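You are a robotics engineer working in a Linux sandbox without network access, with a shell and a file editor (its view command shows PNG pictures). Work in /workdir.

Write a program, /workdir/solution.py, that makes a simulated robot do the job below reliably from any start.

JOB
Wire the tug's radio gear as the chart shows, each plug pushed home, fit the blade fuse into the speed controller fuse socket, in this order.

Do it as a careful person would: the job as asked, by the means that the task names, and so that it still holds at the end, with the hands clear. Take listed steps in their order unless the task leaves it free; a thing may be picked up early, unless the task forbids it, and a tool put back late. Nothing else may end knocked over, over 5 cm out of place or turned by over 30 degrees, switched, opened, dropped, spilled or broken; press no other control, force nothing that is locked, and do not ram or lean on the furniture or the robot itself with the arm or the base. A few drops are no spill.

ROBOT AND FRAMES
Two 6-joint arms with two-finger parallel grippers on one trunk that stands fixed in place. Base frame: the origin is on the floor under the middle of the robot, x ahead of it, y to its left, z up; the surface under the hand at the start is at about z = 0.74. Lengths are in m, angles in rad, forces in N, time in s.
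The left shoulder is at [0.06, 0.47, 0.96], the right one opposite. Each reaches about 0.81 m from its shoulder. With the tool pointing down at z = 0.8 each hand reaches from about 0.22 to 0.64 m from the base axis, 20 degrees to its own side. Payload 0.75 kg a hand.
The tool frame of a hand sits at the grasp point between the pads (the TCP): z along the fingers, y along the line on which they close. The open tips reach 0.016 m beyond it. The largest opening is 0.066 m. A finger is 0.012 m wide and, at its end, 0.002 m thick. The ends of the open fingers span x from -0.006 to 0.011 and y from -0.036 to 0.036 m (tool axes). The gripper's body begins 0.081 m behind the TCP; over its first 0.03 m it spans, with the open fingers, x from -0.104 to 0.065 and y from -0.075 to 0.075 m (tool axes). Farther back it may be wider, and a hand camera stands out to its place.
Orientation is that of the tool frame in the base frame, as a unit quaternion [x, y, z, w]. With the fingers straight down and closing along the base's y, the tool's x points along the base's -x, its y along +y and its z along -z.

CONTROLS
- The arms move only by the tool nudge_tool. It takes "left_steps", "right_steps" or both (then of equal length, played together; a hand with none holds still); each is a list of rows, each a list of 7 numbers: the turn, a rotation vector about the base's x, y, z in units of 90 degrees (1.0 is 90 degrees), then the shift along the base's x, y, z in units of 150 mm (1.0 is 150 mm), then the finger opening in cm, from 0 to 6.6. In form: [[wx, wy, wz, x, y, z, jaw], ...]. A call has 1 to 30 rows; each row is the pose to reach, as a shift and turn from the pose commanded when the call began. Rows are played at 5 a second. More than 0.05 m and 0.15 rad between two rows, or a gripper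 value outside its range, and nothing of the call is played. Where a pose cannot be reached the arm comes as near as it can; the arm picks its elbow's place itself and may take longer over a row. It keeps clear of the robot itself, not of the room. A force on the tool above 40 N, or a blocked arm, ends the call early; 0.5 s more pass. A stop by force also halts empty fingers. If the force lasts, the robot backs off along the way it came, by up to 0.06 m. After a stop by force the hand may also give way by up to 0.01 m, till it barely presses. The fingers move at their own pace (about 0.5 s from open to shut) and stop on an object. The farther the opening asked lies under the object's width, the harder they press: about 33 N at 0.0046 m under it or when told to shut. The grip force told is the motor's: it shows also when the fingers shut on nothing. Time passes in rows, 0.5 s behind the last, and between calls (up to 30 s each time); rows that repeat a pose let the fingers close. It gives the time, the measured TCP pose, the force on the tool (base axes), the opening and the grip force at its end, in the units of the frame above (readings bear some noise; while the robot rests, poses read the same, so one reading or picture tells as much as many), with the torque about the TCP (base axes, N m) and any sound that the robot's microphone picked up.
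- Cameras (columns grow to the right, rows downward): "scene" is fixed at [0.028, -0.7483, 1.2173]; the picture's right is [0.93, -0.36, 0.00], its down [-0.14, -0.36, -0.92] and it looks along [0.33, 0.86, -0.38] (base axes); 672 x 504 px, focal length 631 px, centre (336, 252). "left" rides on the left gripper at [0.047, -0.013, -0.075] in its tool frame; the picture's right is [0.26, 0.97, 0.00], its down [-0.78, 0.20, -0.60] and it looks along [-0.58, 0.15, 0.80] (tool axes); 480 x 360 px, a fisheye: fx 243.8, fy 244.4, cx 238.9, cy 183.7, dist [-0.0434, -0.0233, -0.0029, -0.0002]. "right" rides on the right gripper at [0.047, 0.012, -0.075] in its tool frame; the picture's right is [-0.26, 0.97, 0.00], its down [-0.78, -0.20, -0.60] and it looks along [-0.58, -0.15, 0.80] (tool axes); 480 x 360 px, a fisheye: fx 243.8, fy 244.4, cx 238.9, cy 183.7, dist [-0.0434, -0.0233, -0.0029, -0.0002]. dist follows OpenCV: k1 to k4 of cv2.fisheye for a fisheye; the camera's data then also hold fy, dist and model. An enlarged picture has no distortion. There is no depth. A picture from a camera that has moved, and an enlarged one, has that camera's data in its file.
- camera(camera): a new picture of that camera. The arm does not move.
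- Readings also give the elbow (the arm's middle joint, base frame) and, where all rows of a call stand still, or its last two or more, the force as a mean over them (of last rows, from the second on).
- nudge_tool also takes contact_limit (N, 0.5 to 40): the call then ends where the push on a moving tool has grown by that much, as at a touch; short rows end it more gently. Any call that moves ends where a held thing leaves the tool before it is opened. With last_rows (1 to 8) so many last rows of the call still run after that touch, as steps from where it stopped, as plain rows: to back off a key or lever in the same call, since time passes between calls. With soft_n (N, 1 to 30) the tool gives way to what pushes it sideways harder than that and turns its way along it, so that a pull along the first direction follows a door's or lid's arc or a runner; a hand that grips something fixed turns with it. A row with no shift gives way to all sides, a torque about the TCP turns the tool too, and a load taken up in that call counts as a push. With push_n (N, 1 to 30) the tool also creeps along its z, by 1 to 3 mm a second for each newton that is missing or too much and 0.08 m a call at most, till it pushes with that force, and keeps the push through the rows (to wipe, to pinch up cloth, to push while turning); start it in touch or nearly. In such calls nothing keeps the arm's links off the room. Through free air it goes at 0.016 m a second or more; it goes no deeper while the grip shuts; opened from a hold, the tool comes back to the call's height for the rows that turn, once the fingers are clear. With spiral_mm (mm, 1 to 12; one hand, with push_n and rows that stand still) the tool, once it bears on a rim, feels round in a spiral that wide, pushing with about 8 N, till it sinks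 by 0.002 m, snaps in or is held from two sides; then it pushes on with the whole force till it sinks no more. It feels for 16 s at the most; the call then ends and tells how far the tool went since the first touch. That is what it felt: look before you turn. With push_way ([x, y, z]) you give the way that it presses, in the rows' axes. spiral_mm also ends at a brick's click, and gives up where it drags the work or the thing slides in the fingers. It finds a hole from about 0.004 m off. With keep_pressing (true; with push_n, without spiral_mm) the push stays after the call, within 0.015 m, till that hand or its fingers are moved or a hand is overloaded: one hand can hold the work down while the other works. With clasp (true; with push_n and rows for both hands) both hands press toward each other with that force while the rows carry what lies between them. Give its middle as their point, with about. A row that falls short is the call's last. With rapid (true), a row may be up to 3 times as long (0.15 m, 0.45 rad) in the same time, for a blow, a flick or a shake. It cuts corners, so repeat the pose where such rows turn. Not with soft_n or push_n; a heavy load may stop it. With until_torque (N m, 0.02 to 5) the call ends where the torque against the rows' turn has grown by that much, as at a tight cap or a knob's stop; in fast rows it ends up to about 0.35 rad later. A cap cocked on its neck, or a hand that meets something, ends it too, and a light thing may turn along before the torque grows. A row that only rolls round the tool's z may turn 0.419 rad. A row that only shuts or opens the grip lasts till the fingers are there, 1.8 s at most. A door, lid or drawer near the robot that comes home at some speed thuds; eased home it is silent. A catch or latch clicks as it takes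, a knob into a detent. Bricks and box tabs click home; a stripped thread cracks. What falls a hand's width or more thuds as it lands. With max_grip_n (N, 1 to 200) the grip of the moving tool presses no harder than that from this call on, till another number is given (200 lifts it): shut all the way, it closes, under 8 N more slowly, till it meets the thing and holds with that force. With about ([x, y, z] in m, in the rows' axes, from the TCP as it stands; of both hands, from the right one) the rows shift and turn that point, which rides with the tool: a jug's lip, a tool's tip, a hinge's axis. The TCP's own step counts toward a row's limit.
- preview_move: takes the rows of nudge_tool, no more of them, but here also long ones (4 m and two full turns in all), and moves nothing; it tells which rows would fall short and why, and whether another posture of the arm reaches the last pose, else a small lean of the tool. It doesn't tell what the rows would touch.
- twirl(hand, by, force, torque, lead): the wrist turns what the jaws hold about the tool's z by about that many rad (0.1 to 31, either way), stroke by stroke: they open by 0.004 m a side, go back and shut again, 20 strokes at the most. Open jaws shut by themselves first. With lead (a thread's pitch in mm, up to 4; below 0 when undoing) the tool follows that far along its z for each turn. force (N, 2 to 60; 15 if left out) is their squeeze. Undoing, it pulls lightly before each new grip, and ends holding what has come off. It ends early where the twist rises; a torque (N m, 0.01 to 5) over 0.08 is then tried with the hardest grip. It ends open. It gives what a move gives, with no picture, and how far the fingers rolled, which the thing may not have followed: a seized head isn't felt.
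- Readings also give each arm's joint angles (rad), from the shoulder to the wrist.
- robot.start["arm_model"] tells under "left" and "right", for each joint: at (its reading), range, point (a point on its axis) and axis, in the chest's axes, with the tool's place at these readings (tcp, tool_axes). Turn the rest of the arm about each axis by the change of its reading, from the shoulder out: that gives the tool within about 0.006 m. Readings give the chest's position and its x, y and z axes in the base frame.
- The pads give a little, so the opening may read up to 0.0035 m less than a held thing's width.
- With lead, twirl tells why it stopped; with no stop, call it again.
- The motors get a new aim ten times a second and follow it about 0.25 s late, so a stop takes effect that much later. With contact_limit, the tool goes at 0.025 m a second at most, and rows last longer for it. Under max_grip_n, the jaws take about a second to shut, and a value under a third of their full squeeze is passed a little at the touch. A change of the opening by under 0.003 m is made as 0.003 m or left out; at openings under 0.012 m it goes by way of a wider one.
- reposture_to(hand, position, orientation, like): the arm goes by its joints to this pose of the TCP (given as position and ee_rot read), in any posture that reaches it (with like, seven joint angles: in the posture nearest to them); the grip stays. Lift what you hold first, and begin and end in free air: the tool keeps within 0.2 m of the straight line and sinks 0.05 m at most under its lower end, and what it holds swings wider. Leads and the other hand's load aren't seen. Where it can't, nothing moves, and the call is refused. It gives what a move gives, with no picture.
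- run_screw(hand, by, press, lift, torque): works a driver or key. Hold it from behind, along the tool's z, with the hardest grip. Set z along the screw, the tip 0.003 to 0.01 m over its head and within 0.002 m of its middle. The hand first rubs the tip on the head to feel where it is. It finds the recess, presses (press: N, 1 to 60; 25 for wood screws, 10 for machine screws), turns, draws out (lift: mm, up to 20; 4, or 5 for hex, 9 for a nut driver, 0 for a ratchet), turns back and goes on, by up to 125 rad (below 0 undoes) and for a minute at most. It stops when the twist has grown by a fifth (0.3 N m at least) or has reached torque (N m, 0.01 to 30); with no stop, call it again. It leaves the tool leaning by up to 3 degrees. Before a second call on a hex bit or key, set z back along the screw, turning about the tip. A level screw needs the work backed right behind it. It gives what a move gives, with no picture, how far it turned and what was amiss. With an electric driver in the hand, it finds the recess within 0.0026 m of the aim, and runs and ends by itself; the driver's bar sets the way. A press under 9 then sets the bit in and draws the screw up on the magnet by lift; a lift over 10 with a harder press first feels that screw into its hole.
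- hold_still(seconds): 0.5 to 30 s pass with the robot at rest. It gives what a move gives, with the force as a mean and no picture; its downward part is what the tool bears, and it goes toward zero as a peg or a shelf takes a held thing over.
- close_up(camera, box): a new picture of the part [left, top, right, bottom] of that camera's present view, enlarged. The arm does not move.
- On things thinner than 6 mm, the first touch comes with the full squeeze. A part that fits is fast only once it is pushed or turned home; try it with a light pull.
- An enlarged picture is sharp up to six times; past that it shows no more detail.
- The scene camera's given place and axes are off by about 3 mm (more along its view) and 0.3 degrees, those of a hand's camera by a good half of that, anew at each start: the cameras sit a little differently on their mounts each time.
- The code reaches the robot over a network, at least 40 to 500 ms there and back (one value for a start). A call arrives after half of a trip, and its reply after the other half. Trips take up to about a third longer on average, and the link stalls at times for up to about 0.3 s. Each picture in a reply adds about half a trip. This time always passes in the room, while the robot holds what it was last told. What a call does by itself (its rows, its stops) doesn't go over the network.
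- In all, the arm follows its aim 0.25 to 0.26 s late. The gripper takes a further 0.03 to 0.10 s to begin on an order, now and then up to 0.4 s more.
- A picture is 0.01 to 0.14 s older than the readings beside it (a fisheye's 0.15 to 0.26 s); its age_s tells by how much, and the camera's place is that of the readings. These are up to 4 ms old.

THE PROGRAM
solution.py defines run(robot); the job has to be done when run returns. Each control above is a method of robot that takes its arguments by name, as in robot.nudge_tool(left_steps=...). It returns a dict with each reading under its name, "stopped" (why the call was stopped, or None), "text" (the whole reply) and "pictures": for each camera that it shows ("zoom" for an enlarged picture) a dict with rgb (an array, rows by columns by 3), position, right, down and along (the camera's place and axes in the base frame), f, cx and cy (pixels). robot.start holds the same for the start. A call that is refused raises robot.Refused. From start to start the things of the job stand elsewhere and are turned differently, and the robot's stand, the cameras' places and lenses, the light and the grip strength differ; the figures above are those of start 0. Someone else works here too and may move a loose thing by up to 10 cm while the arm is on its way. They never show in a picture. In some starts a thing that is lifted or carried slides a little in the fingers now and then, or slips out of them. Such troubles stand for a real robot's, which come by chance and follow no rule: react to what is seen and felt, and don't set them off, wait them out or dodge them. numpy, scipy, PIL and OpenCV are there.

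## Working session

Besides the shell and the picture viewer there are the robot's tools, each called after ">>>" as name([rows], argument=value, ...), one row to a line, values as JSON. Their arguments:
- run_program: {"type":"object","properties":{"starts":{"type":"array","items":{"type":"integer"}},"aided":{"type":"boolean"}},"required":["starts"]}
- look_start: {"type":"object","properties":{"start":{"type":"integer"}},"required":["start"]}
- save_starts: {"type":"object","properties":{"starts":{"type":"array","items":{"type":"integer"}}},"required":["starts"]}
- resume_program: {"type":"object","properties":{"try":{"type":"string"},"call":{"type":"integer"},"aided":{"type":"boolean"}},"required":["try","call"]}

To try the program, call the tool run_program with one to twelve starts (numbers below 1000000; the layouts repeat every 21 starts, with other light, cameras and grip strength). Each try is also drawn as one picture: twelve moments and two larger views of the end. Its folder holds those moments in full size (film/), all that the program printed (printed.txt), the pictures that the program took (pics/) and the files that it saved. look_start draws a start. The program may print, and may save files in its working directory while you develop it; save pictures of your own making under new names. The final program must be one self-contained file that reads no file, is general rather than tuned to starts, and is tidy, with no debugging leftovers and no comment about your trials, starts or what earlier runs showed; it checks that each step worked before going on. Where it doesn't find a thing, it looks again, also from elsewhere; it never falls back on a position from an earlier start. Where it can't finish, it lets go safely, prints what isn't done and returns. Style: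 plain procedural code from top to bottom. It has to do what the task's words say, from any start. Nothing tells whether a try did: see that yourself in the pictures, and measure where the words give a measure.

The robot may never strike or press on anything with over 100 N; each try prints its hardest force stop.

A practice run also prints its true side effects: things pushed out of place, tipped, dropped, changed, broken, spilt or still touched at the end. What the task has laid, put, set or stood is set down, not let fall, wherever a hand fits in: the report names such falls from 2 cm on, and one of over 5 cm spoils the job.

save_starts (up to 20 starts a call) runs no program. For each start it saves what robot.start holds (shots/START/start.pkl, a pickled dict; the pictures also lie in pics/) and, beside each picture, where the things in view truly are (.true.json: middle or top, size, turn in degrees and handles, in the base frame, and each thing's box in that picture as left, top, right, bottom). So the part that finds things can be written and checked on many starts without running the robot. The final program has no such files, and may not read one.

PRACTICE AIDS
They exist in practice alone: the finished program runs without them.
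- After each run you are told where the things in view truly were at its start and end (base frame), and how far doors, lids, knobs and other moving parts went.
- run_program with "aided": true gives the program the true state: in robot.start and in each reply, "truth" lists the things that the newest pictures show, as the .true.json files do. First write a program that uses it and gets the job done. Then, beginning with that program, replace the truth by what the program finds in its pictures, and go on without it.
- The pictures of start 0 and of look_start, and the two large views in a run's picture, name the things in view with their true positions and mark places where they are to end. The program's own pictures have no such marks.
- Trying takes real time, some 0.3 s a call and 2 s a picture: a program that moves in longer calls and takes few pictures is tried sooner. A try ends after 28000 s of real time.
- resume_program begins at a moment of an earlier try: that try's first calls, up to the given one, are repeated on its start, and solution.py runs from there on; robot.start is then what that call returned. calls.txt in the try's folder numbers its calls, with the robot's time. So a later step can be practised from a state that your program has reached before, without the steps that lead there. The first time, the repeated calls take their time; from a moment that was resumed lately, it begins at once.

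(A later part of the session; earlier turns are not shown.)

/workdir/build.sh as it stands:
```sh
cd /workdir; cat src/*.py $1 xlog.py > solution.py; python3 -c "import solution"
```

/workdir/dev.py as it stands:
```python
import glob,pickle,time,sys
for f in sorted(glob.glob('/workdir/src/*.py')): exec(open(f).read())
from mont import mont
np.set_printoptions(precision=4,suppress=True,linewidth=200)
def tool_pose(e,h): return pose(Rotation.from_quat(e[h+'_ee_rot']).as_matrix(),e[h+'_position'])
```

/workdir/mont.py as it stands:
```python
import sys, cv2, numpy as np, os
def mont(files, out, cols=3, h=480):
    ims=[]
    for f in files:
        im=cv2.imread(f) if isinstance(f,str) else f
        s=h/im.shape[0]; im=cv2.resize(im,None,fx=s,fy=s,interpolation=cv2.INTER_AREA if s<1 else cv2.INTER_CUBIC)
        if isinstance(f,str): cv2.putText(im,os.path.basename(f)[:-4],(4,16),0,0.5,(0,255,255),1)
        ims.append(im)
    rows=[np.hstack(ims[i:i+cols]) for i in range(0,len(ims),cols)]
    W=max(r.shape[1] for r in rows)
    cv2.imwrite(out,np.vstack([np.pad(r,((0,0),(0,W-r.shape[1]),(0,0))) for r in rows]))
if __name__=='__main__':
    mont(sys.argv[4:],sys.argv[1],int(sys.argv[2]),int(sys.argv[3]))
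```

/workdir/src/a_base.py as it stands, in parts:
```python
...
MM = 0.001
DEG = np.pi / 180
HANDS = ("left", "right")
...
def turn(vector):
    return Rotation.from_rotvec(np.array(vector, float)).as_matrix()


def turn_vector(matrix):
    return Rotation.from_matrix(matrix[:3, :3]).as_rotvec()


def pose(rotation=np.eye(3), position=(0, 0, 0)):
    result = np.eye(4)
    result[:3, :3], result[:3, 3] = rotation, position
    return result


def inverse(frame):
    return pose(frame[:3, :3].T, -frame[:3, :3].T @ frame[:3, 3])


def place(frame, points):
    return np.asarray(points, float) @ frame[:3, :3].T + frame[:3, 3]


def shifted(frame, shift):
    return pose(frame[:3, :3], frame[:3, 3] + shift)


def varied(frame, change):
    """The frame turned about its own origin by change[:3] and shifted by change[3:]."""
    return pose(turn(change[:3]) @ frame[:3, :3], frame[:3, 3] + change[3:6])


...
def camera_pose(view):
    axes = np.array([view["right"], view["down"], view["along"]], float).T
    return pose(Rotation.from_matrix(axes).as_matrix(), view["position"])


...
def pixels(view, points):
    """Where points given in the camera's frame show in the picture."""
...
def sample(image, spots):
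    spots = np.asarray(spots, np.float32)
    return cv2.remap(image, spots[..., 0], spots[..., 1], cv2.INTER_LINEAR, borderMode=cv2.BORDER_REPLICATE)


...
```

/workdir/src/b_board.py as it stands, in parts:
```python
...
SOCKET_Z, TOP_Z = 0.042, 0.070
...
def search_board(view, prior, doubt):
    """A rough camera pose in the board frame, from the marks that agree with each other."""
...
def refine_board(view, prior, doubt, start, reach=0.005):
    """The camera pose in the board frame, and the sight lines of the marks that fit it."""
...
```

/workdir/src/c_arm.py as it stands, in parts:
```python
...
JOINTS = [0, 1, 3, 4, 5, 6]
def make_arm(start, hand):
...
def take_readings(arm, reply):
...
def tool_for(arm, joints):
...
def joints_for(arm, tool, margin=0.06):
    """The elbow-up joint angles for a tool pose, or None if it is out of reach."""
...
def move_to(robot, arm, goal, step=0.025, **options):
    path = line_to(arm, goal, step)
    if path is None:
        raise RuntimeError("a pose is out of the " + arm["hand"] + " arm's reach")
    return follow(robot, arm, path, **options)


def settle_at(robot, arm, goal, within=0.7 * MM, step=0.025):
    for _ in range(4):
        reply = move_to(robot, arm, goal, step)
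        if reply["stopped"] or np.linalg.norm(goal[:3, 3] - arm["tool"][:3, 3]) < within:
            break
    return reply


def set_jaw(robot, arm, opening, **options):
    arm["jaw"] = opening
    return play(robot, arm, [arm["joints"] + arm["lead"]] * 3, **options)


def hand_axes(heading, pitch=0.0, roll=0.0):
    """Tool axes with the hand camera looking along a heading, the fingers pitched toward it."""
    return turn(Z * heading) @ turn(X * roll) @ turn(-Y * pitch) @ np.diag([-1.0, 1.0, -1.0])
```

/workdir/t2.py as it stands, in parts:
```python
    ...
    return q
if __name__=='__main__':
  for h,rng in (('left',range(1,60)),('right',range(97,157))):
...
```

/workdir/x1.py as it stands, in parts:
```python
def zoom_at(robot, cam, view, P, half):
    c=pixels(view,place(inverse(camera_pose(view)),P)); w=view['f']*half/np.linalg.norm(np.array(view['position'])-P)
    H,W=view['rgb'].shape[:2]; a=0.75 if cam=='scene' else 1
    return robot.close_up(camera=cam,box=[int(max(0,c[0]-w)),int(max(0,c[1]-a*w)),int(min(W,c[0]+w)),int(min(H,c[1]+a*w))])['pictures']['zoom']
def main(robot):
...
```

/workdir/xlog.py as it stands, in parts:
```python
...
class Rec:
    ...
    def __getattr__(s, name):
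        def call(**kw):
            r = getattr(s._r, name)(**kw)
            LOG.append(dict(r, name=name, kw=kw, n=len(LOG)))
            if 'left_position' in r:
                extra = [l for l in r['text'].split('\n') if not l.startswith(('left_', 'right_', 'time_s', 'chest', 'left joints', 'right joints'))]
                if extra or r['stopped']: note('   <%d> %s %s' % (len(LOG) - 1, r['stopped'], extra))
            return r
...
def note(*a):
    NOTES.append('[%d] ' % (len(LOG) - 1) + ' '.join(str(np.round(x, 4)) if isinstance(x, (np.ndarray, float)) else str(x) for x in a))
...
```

View /workdir/tmp/a.png

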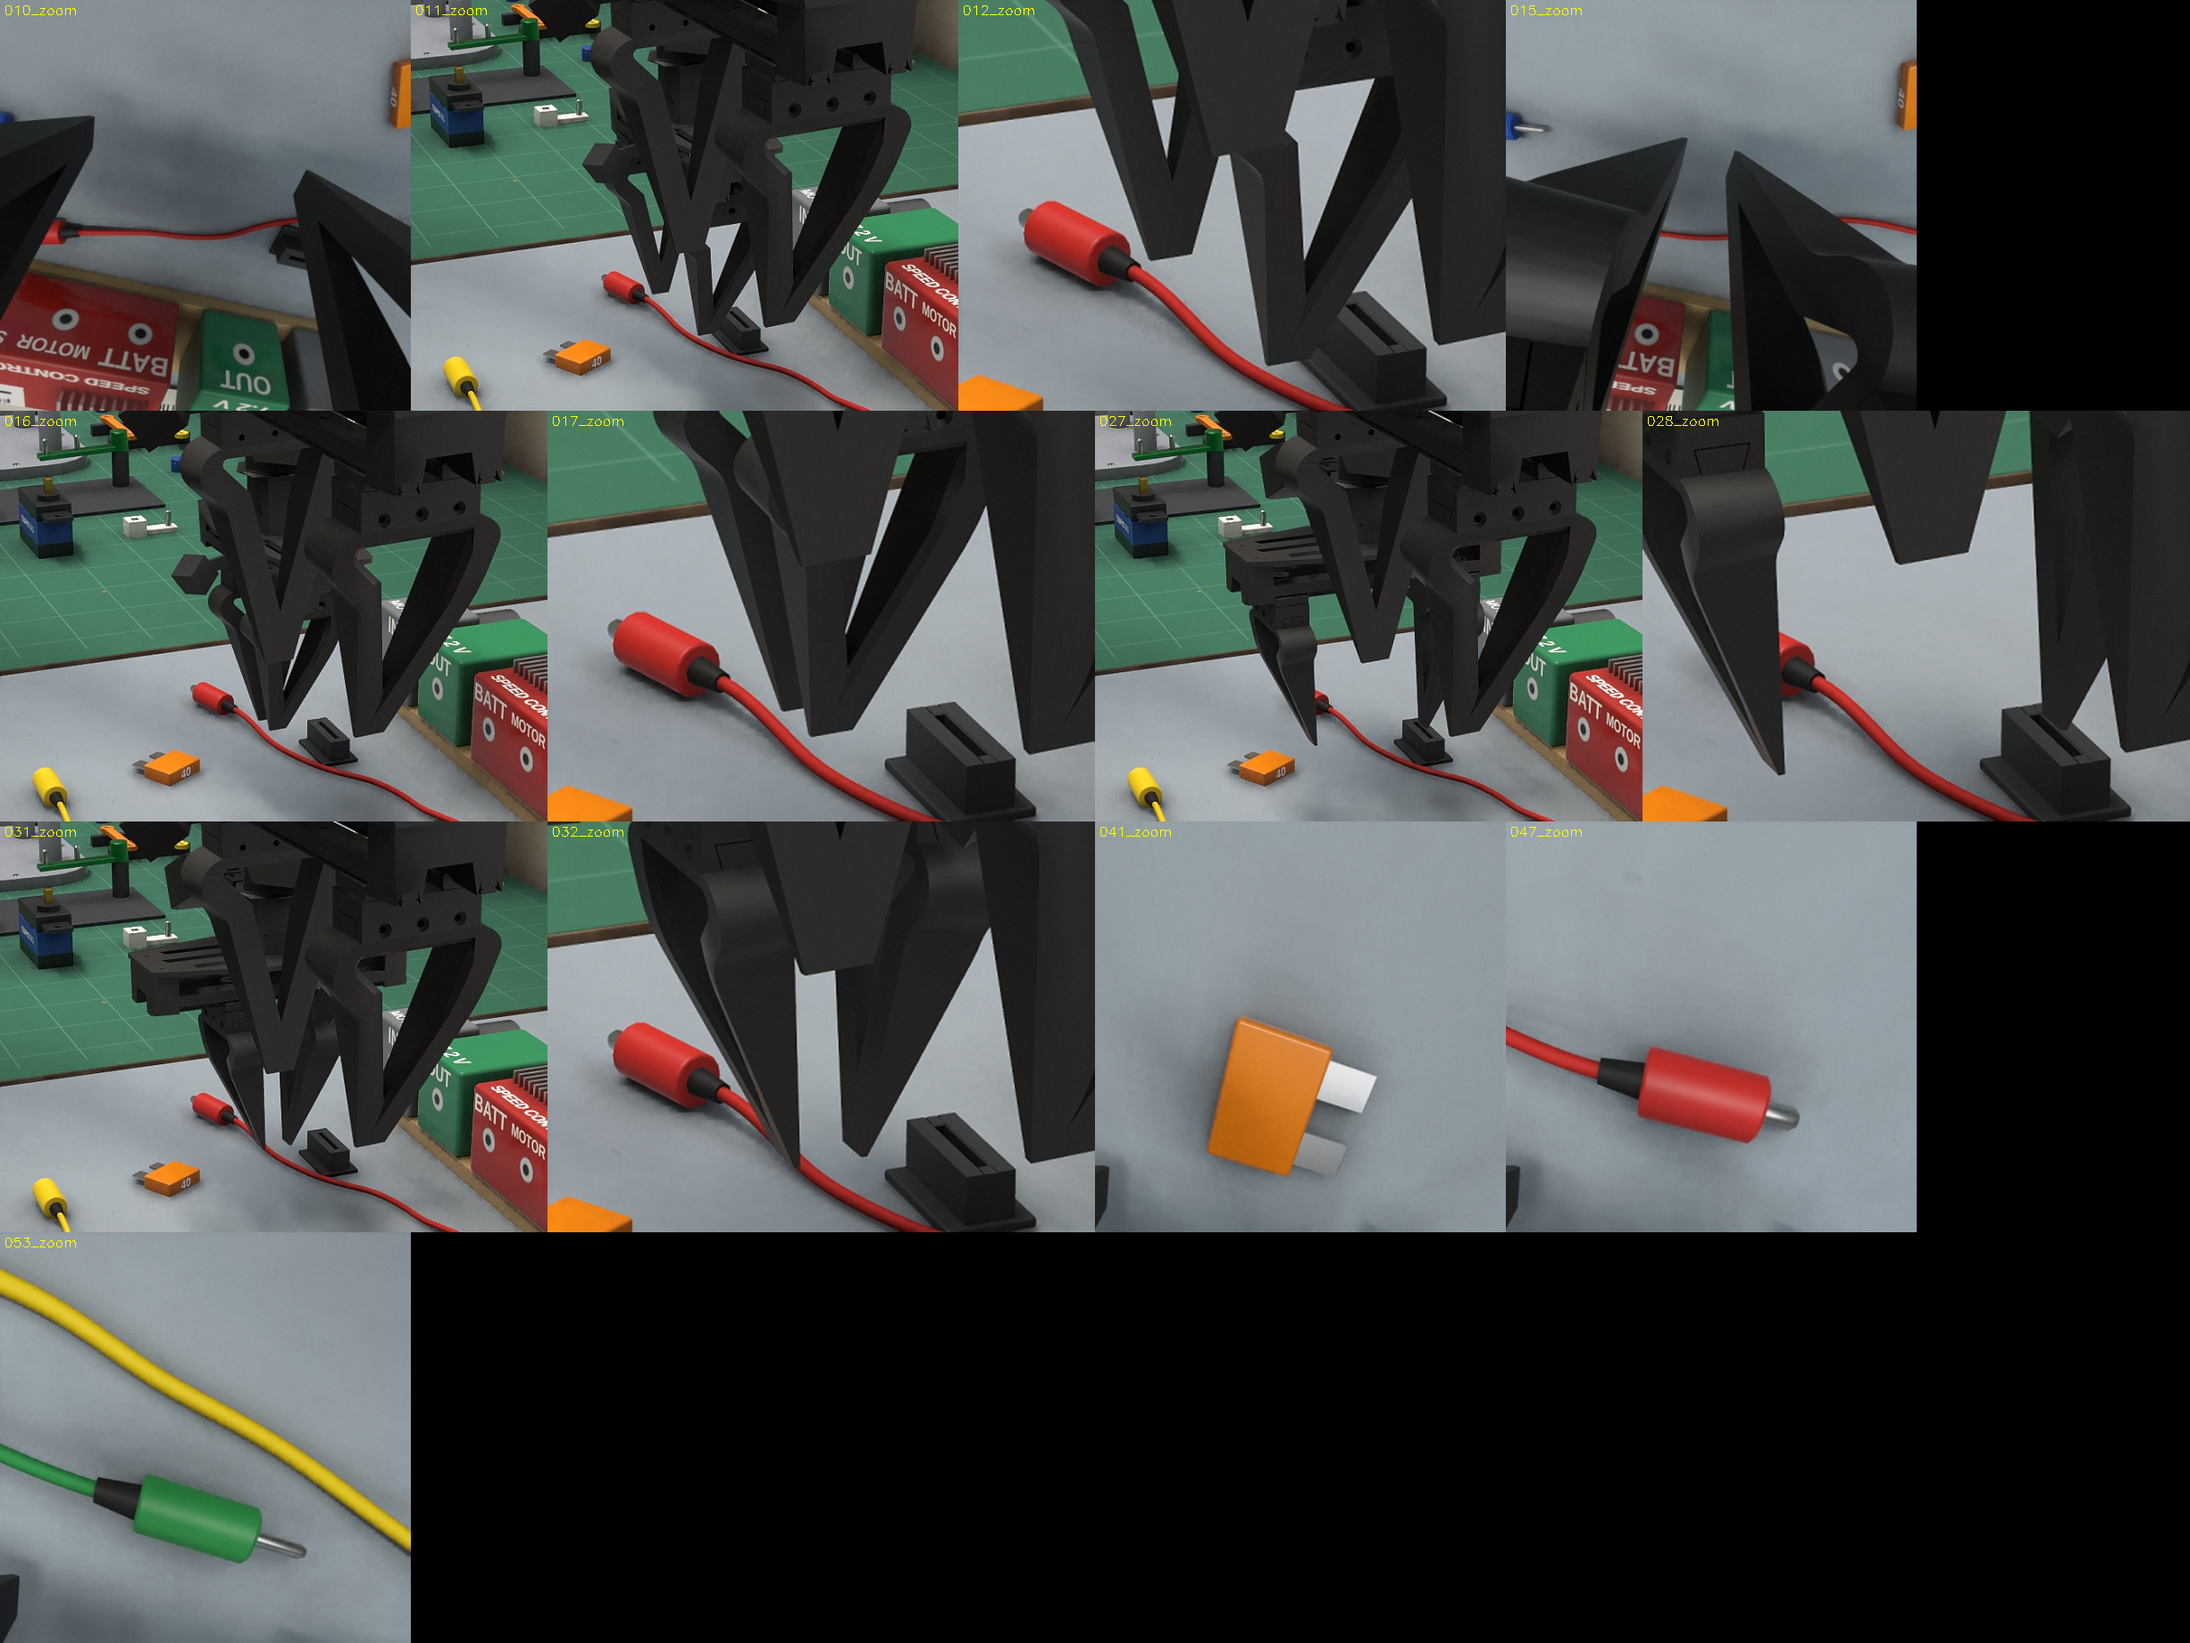

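```bash
cd /workdir && cat > t3.py <<'EOF'
from dev import *
def cmds(LOG,h):
    arm=make_arm(LOG[0],h); C=arm['tool'].copy(); out=[]
    for e in LOG[1:]:
        if 'left_position' in e: take_readings(arm,e)
        if h+'_steps' in e['kw']:
            rows=np.array(e['kw'][h+'_steps']); Ps=[varied(C,np.r_[r[:3]*np.pi/2,r[3:6]*0.15]) for r in rows]; C=Ps[-1]
            out.append((e['n'],[joints_for(arm,P,-1) for P in Ps],arm['joints'].copy(),e))
    return out
if __name__=='__main__':
  LOG=pickle.load(open('runs/006_start0/log.pkl','rb'))
  o=cmds(LOG,'left')
  for (n0,_,q0,_),(n,qs,q,e) in zip(o,o[1:]):
    if 45<n<70: print(n,'way',np.sign(qs[-2]-qs[-1]).astype(int)*(abs(qs[-2]-qs[-1])>0.0005),'want',((qs[-1]-o[[a[0] for a in o].index(n0)][1][-1])*1e3).round(1),'moved',((q-q0)*1e3).round(1),'lag',((qs[-2]-q)*1e3).round(1))
EOF
python3 t3.py | tr -s ' '
```

```text
46 way [ 1 -1 -1 1 1 -1] want [ 0.4 -3.8 -8.5 3.9 11.8 -5. ] moved [ 1.2 -0.7 -14.2 4.7 11.6 -6.9] lag [ 6.6 -16.8 -31.6 -4. 18.7 8.4]
47 way [ 1 1 -1 1 1 1] want [ 4.8 3.2 -14.1 1.8 11.6 0.9] moved [ 4.7 2. -13.5 -0.8 14.4 8.3] lag [ 6.4 18.1 -31.1 -1.2 16.1 5.7]
48 way [-1 1 -1 1 -1 -1] want [-20.4 15.1 -10.3 5.6 -9.7 -22.3] moved [-21.5 16.1 -11.8 12. -10.9 -27.7] lag [ 2. 17.5 -29.7 -7.6 11.7 7. ]
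49 way [ 1 -1 1 -1 -1 1] want [ 16.7 -11. 18.7 -8.3 -3.1 23.3] moved [ 18.3 -10.7 19.6 -13. -1.2 28. ] lag [ 5.6 -17.7 -18. -5.5 9.8 5.9]
50 way [ 1 -1 1 -1 -1 1] want [ 21.7 -14.3 55.3 -21.6 -33.4 44.9] moved [ 20.4 -16.2 56.6 -26.1 -36. 47.1] lag [ 6.2 -15.9 -19.6 -1. 12.4 3.7]
51 way [ 1 0 1 -1 -1 1] want [12. -0. 7.8 -7. -4.1 18.2] moved [12.8 -0. 10.5 -2.2 -7.8 8.3] lag [ 5.5 1.4 -21.9 -5.6 16.1 13.5]
52 way [-1 -1 1 1 -1 -1] want [-14.6 -4. 10.4 2.5 -9.9 -14.3] moved [-13.7 -2.2 4.2 1.7 -0.6 -10.5] lag [ 1.1 -17.7 -16.2 -2.4 6.8 6.4]
53 way [-1 1 -1 1 1 -1] want [ -4.5 20.1 -44.6 10.6 22. -17.4] moved [ -2. 16.1 -36.7 6.7 17.3 -15.1] lag [ -2. 21.3 -36. 2. 17.1 2.3]
54 way [-1 1 -1 1 -1 -1] want [-2.8 6.3 -5.3 0.6 -1.7 -2.9] moved [ -4. 10.2 -13.2 7.6 0.9 -3.6] lag [ -0.8 18.9 -31.1 -5. 7.2 3. ]
55 way [ 1 -1 1 -1 1 1] want [ 4.2 -3.2 4. -1.7 0.3 5.4] moved [ 1.2 -3.9 6.6 -1.7 -2. 5. ] lag [ 6.6 -18.5 -15.8 -8.2 19.9 10.1]
56 way [ 1 -1 1 -1 -1 1] want [ 3.6 -3. 6.7 -2.5 -2.6 6. ] moved [ 5.2 -1.5 6.2 -9.5 -4.7 8.8] lag [ 6.1 -19.6 -16.5 -1.4 9.7 7.7]
57 way [-1 0 -1 1 1 -1] want [-2.3 0.3 -3.3 1.9 2.3 -4.2] moved [ -4.6 -0.3 -4.6 8.9 11.4 -12.7] lag [ 1.7 -0.2 -31.4 -5.2 12.9 9.1]
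58 way [ 1 -1 1 0 1 1] want [ 2.3 -5.2 3.1 -0. 2.6 1.7] moved [ 5.7 -6.9 7. -5.3 -2.2 13.7] lag [ 4.2 -17.4 -19.8 -1.5 14.8 2.4]
59 way [ 0 1 -1 1 1 -1] want [ 0.2 5.2 -21.5 5.6 15.5 -7.4] moved [ -0.4 2. -17.8 9.9 11.6 -12.4] lag [ 2.3 23. -36.4 -4.4 18.6 3.8]
60 way [-1 1 -1 1 1 -1] want [-6.4 2.2 -6. 3.5 2. -9.4] moved [ -5.7 7.4 -9.1 1.6 3.9 -11.6] lag [ 0.2 18.9 -34.6 -2.5 16.7 6. ]
61 way [-1 -1 1 1 1 -1] want [ -4.2 -13.4 8.3 3.1 3.8 -7.3] moved [ -4.5 -15. 4.6 0.8 6. -8.9] lag [ 0.2 -18.8 -17. -0.3 14.4 7.7]
62 way [-1 1 -1 1 1 -1] want [-3.3 0.7 -2.3 1.7 0.6 -4.7] moved [-5.6 1.8 -1.7 4.7 -0.7 -0.6] lag [ 2.4 19. -33. -3.2 15.8 3.5]
63 way [ 1 -1 1 -1 0 1] want [ 1.2 -2.7 2.9 -0.5 0.1 1.5] moved [ 0.5 -1.4 2.6 -4.1 -1.3 -0.5] lag [ 6.7 -20.2 -15.5 -2.2 14.4 9. ]
64 way [ 1 -1 1 -1 -1 1] want [ 0.8 -3. 4.1 -0.6 -0.9 1.4] moved [-0.4 -4.9 5.6 3.4 -3.5 -0.2] lag [ 8.1 -18.7 -16.9 -6.3 14.3 11.4]
65 way [ 1 1 -1 0 1 1] want [ 0.8 3.3 -4. -0. 0.9 0.6] moved [ 3. 5. -7. -1.9 7. 3.2] lag [ 5.8 18.1 -31.6 -2.9 13.7 8.6]
66 way [ 1 -1 -1 1 1 1] want [ 1.9 -1.4 -2.3 0.6 4. 0.5] moved [ 0. -2.6 -2.7 3.3 3.7 -1.2] lag [ 7.7 -18.1 -31.2 -4.7 14. 10.5]
67 way [ 0 -1 1 -1 -1 1] want [ 0.1 -0.8 2.2 -0.5 -1.3 0.7] moved [ 0.7 -0. 1.3 -6.4 0.4 3. ] lag [ 5. -19. -13.9 -1.2 6.8 8.2]
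68 way [-1 0 -1 1 1 -1] want [-3.1 0.1 -1.8 1.7 0.9 -4.5] moved [-0.3 -1.8 2.8 2. -2.8 -3.2] lag [ 0. 1.2 -34.7 1.1 16.6 1.6]
69 way [ 1 -1 1 -1 -1 1] want [ 2.1 -4.3 5.7 -1.2 -0.8 3.1] moved [ 1.5 -0.5 4.9 1.9 -6.8 1.6] lag [ 5.8 -20.9 -15.5 -4.4 14.3 8.7]
```

```bash
cd /workdir && cat > t4.py <<'EOF'
from t3 import *
LOG=pickle.load(open('runs/006_start0/log.pkl','rb')); arm=make_arm(LOG[0],'left')
D=[]
for e in LOG[20:70]:
    if 'left_position' in e:
        q=np.array(e['left_joint angles'])[JOINTS]; F=tool_for(arm,q); T=tool_pose(e,'left')
        D.append(np.r_[(T-F)[:3,3]/MM,turn_vector(T@inverse(F))*1e3])
print('pose-FK mean',np.mean(D,0).round(2),'sd',np.std(D,0).round(2))
o=cmds(LOG,'left')
for (n0,qs0,_,e0),(n,qs,_,e) in zip(o,o[1:]):
    q=np.array(e['left_joint angles'])[JOINTS]; q0=np.array(e0['left_joint angles'])[JOINTS]
    if 50<n<66: print(n,'way',np.sign(qs[-2]-qs[-1]).astype(int)*(abs(qs[-2]-qs[-1])>0.0005),'moved',((q-q0)*1e3).round(),'lag',((qs[-2]-q)*1e3).round())
print([ (e['left_ee_rot'],e['left_position']) for e in LOG[72:76]])
EOF
python3 t4.py | tr -s ' '
```

```text
pose-FK mean [ 0.08 0.04 -0.1 -0.17 -0.67 0.44] sd [0.27 0.31 0.39 1.16 1.34 1.1 ]
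51 way [ 1 0 1 -1 -1 1] moved [14. 0. 11. -3. -7. 10.] lag [ 5. 2. -21. -7. 13. 14.]
52 way [-1 -1 1 1 -1 -1] moved [-14. -3. 7. 1. -7. -10.] lag [ 1. -16. -18. -3. 10. 6.]
53 way [-1 1 -1 1 1 -1] moved [ -1. 17. -39. 7. 21. -16.] lag [ -3. 22. -35. 1. 17. 3.]
54 way [-1 1 -1 1 -1 -1] moved [ -6. 9. -12. 7. 0. -4.] lag [ 0. 20. -32. -5. 8. 4.]
55 way [ 1 -1 1 -1 1 1] moved [ 2. -2. 5. -1. 2. 4.] lag [ 7. -19. -15. -9. 17. 12.]
56 way [ 1 -1 1 -1 -1 1] moved [ 5. -1. 7. -7. -7. 9.] lag [ 7. -20. -16. -5. 9. 10.]
57 way [-1 0 -1 1 1 -1] moved [ -5. 0. -3. 8. 9. -13.] lag [ 3. -1. -33. -7. 14. 11.]
58 way [ 1 -1 1 0 1 1] moved [ 5. -7. 5. -7. 1. 13.] lag [ 6. -18. -19. -2. 13. 5.]
59 way [ 0 1 -1 1 1 -1] moved [ 0. 1. -19. 11. 13. -11.] lag [ 3. 23. -34. -6. 16. 5.]
60 way [-1 1 -1 1 1 -1] moved [ -5. 7. -9. 2. 3. -12.] lag [ 0. 19. -33. -5. 14. 8.]
61 way [-1 -1 1 1 1 -1] moved [ -3. -14. 7. -2. 4. -7.] lag [ -1. -19. -18. 0. 14. 8.]
62 way [-1 1 -1 1 1 -1] moved [-6. 0. -2. 3. 0. 2.] lag [ 2. 20. -33. -1. 15. 1.]
63 way [ 1 -1 1 -1 0 1] moved [ 0. 0. 0. -1. 1. -4.] lag [ 6. -20. -13. -3. 11. 10.]
64 way [ 1 -1 1 -1 -1 1] moved [ 0. -5. 7. 1. -5. 4.] lag [ 7. -19. -16. -4. 13. 8.]
65 way [ 1 1 -1 0 1 1] moved [ 2. 5. -5. 0. 4. -2.] lag [ 6. 18. -33. -3. 15. 11.]
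[([-0.004, 1.0, -0.002, 0.007], [0.2528, 0.2493, 1.0103]), ([-0.004, 1.0, -0.002, 0.007], [0.2528, 0.2492, 1.0104]), ([-0.004, 1.0, -0.002, 0.007], [0.2529, 0.2491, 1.0105]), ([-0.004, 1.0, -0.002, 0.007], [0.2529, 0.2491, 1.0106])]
```

```bash
cd /workdir && cat > t5.py <<'EOF'
from dev import *
LOG=pickle.load(open('runs/006_start0/log.pkl','rb'))
Zs=[e for e in LOG if e['name']=='close_up' and e['kw']['camera']=='left'][-3:]
ims=[]
for e,(P,a) in zip(Zs,(([0.345,0.21,0.749],121),([0.407,0.292,0.7475],104),([0.282,0.101,0.7465],97))):
    v=e['pictures']['zoom']; C=camera_pose(v)@np.eye(4)
    T=tool_pose([x for x in LOG[:e['n']] if 'left_position' in x][-1],'left')
    E=pose(turn(np.array([2.0,-0.8,-0.5])*DEG)); C=shifted(T@E@inverse(T)@C,[-0.0046,-0.0028,0.0005])
    d=np.array([np.cos(a*DEG),np.sin(a*DEG),0]); n=np.cross(d,Z)
    u,w=np.meshgrid(np.arange(-300,300)*0.1,np.arange(-200,200)*0.1)
    im=sample(v['rgb'],pixels(v,place(inverse(C),np.array(P)+MM*(u[...,None]*d+w[...,None]*n)))).copy()
    for k in range(0,600,50):
        im[::4,k]=(255,255,0); cv2.putText(im,str((k-300)//10),(k,12),0,0.4,(0,0,0),1)
    for k in range(0,400,50): im[k,::4]=(255,255,0)
    print(C[:3,3]-P); ims.append(im[...,::-1])
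cv2.imwrite('tmp/a.png',np.hstack(ims))
EOF
python3 t5.py
```

```text
[-0.0149 -0.0211  0.1009]
[-0.0193 -0.0173  0.1055]
[-0.0211 -0.0151  0.1048]
```

View /workdir/tmp/a.png

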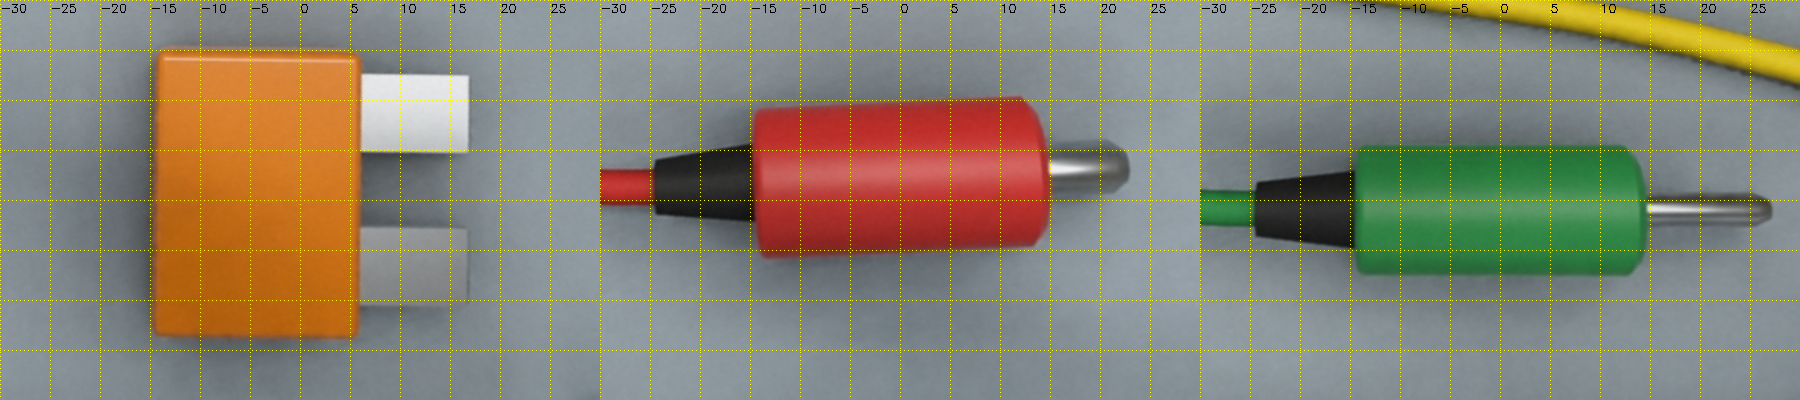

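```bash
cd /workdir && cat > xcommon.py <<'EOF'
def zoom_at(robot, cam, view, P, half):
    c=pixels(view,place(inverse(camera_pose(view)),P)); w=view['f']*half/np.linalg.norm(np.array(view['position'])-P)
    H,W=view['rgb'].shape[:2]; a=0.75 if cam=='scene' else 1
    return robot.close_up(camera=cam,box=[int(max(0,c[0]-w)),int(max(0,c[1]-a*w)),int(min(W,c[0]+w)),int(min(H,c[1]+a*w))])['pictures']['zoom']
WB=pose(position=[0.515,0,0.74])
def true_tool(arm): return shifted(inverse(WB)@arm['tool']@arm['twist'],arm['shift'])
def read_tool(arm,T): return WB@shifted(T,-arm['shift'])@inverse(arm['twist'])
def calib(robot,arm,doubt=(4*DEG,0.008),box=[100,40,380,300]):
    v=robot.close_up(camera=arm['hand'],box=box)['pictures']['zoom']
    arm['mount']=inverse(arm['tool'])@camera_pose(v)
    C=true_tool(arm)@arm['mount']; c=search_board(v,C,doubt)
    if c is None: note('no board'); return
    c,ok=refine_board(v,C,doubt,c); T=c@inverse(arm['mount']); A=inverse(WB)@arm['tool']
    arm['twist']=pose(A[:3,:3].T@T[:3,:3]); arm['shift']=T[:3,3]-A[:3,3]
    note('calib',len(ok),turn_vector(arm['twist'])/DEG,arm['shift']/MM)
def arms(st):
    A=[make_arm(st,h) for h in HANDS]
    for a in A: a['twist']=np.eye(4); a['shift']=np.zeros(3)
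    return A
EOF
cat xcommon.py > x2.py; cat >> x2.py <<'EOF'
def main(robot):
    st=robot.start; L,R=arms(st); sc=st['pictures']['scene']
    move_to(robot,R,pose(hand_axes(0),[0.2,-0.4,1.1]))
    move_to(robot,L,pose(hand_axes(0),[0.43,0.12,0.86])); calib(robot,L)
    for C,head,half,sock,pitch in (([0.407,0.292,0.7475],104,24,0.18,20),([0.282,0.101,0.7465],97,26,0.18,10)):
        head*=DEG; d=np.array([np.cos(head),np.sin(head),0]); rear=np.array(C)-d*(half-10)*MM-WB[:3,3]
        A=hand_axes(head,pitch*DEG); corner=A@[0.008,0,0.016]
        G=pose(A,rear+d*0.004-corner); G[2,3]=-corner[2]
        set_jaw(robot,L,0.03)
        move_to(robot,L,read_tool(L,shifted(G,Z*0.08))); settle_at(robot,L,read_tool(L,shifted(G,Z*0.02)))
        robot.close_up(camera='left',box=[150,60,330,240])
        r=move_to(robot,L,read_tool(L,shifted(G,-Z*0.004)),step=0.006); note('down',(true_tool(L)-G)[:3,3]/MM,r['left_ft_force'])
        robot.close_up(camera='left',box=[150,60,330,240]); zoom_at(robot,'scene',sc,np.array(C),0.05)
        r=set_jaw(robot,L,0.0); note('shut',r['left_opening'],r['left_gripper_force'],(true_tool(L)-G)[:3,3]/MM)
        robot.close_up(camera='left',box=[150,60,330,240])
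        move_to(robot,L,shifted(L['tool'],Z*0.06)); robot.close_up(camera='left',box=[170,110,310,250])
        for x in (-0.06,-0.025):
            H=pose(hand_axes(0,pitch*DEG),[x-0.022,sock,SOCKET_Z+0.007])
            settle_at(robot,L,read_tool(L,H)); robot.camera(camera='left'); robot.close_up(camera='left',box=[170,110,310,250]); calib(robot,L,(1*DEG,0.003))
        zoom_at(robot,'scene',sc,place(WB,H[:3,3]),0.06)
        move_to(robot,L,read_tool(L,shifted(H,[-0.04,0,0.03])))
        move_to(robot,L,read_tool(L,shifted(G,Z*0.05))); move_to(robot,L,read_tool(L,G)); set_jaw(robot,L,0.03); move_to(robot,L,shifted(L['tool'],Z*0.08))
EOF
bash build.sh x2.py
```

```text
(no output)
```

>>> run_program(starts=[0], aided=true)

```text
start 0: the program ran to its end; ended at 122 s after 74 calls; force stops 0; side effects: none; picture: runs/007_start0/film.png
truly, at the start (base frame, m): red lead middle [0.445, 0.166, 0.743]; red plug middle [0.407, 0.292, 0.747], turned 14.0 degrees; red plug middle [0.483, 0.04, 0.747], turned -3.0 degrees; yellow lead middle [0.265, 0.017, 0.743]; yellow plug middle [0.269, 0.199, 0.747], turned -8.0 degrees; yellow plug middle [0.261, -0.164, 0.747], turned -5.0 degrees; blue lead middle [0.448, -0.134, 0.743]; blue plug middle [0.421, 0.013, 0.746], turned -169.0 degrees; blue plug middle [0.474, -0.28, 0.746], turned 10.0 degrees; green lead middle [0.304, -0.076, 0.743]; green plug middle [0.282, 0.101, 0.746], turned 7.0 degrees; green plug middle [0.327, -0.254, 0.746], turned -172.0 degrees; blade fuse middle [0.345, 0.21, 0.744], turned 31.0 degrees; propeller nozzle middle [0.315, -0.41, 0.758], turned -90.0 degrees; new propeller middle [0.455, -0.4, 0.757], turned -90.0 degrees
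truly, at the end (base frame, m): red lead middle [0.449, 0.166, 0.744]; red plug middle [0.41, 0.291, 0.747], turned 13.0 degrees; red plug middle [0.484, 0.04, 0.748], turned -168.0 degrees; yellow lead middle [0.264, 0.017, 0.743]; yellow plug middle [0.269, 0.199, 0.748], turned -62.0 degrees; yellow plug middle [0.262, -0.164, 0.748], turned -176.0 degrees; blue lead middle [0.448, -0.134, 0.743]; blue plug middle [0.421, 0.013, 0.746], turned -169.0 degrees; blue plug middle [0.474, -0.28, 0.746], turned 10.0 degrees; green lead middle [0.232, -0.029, 0.744]; green plug middle [0.283, 0.103, 0.747], turned -38.0 degrees; green plug middle [0.336, -0.132, 0.747], turned -151.0 degrees; blade fuse middle [0.345, 0.21, 0.744], turned 31.0 degrees; speed controller fuse socket middle [0.555, 0.035, 0.802], turned 90.0 degrees; propeller nozzle middle [0.315, -0.41, 0.758], turned -90.0 degrees; spinner nut middle [0.285, -0.54, 0.752], turned -90.0 degrees
```

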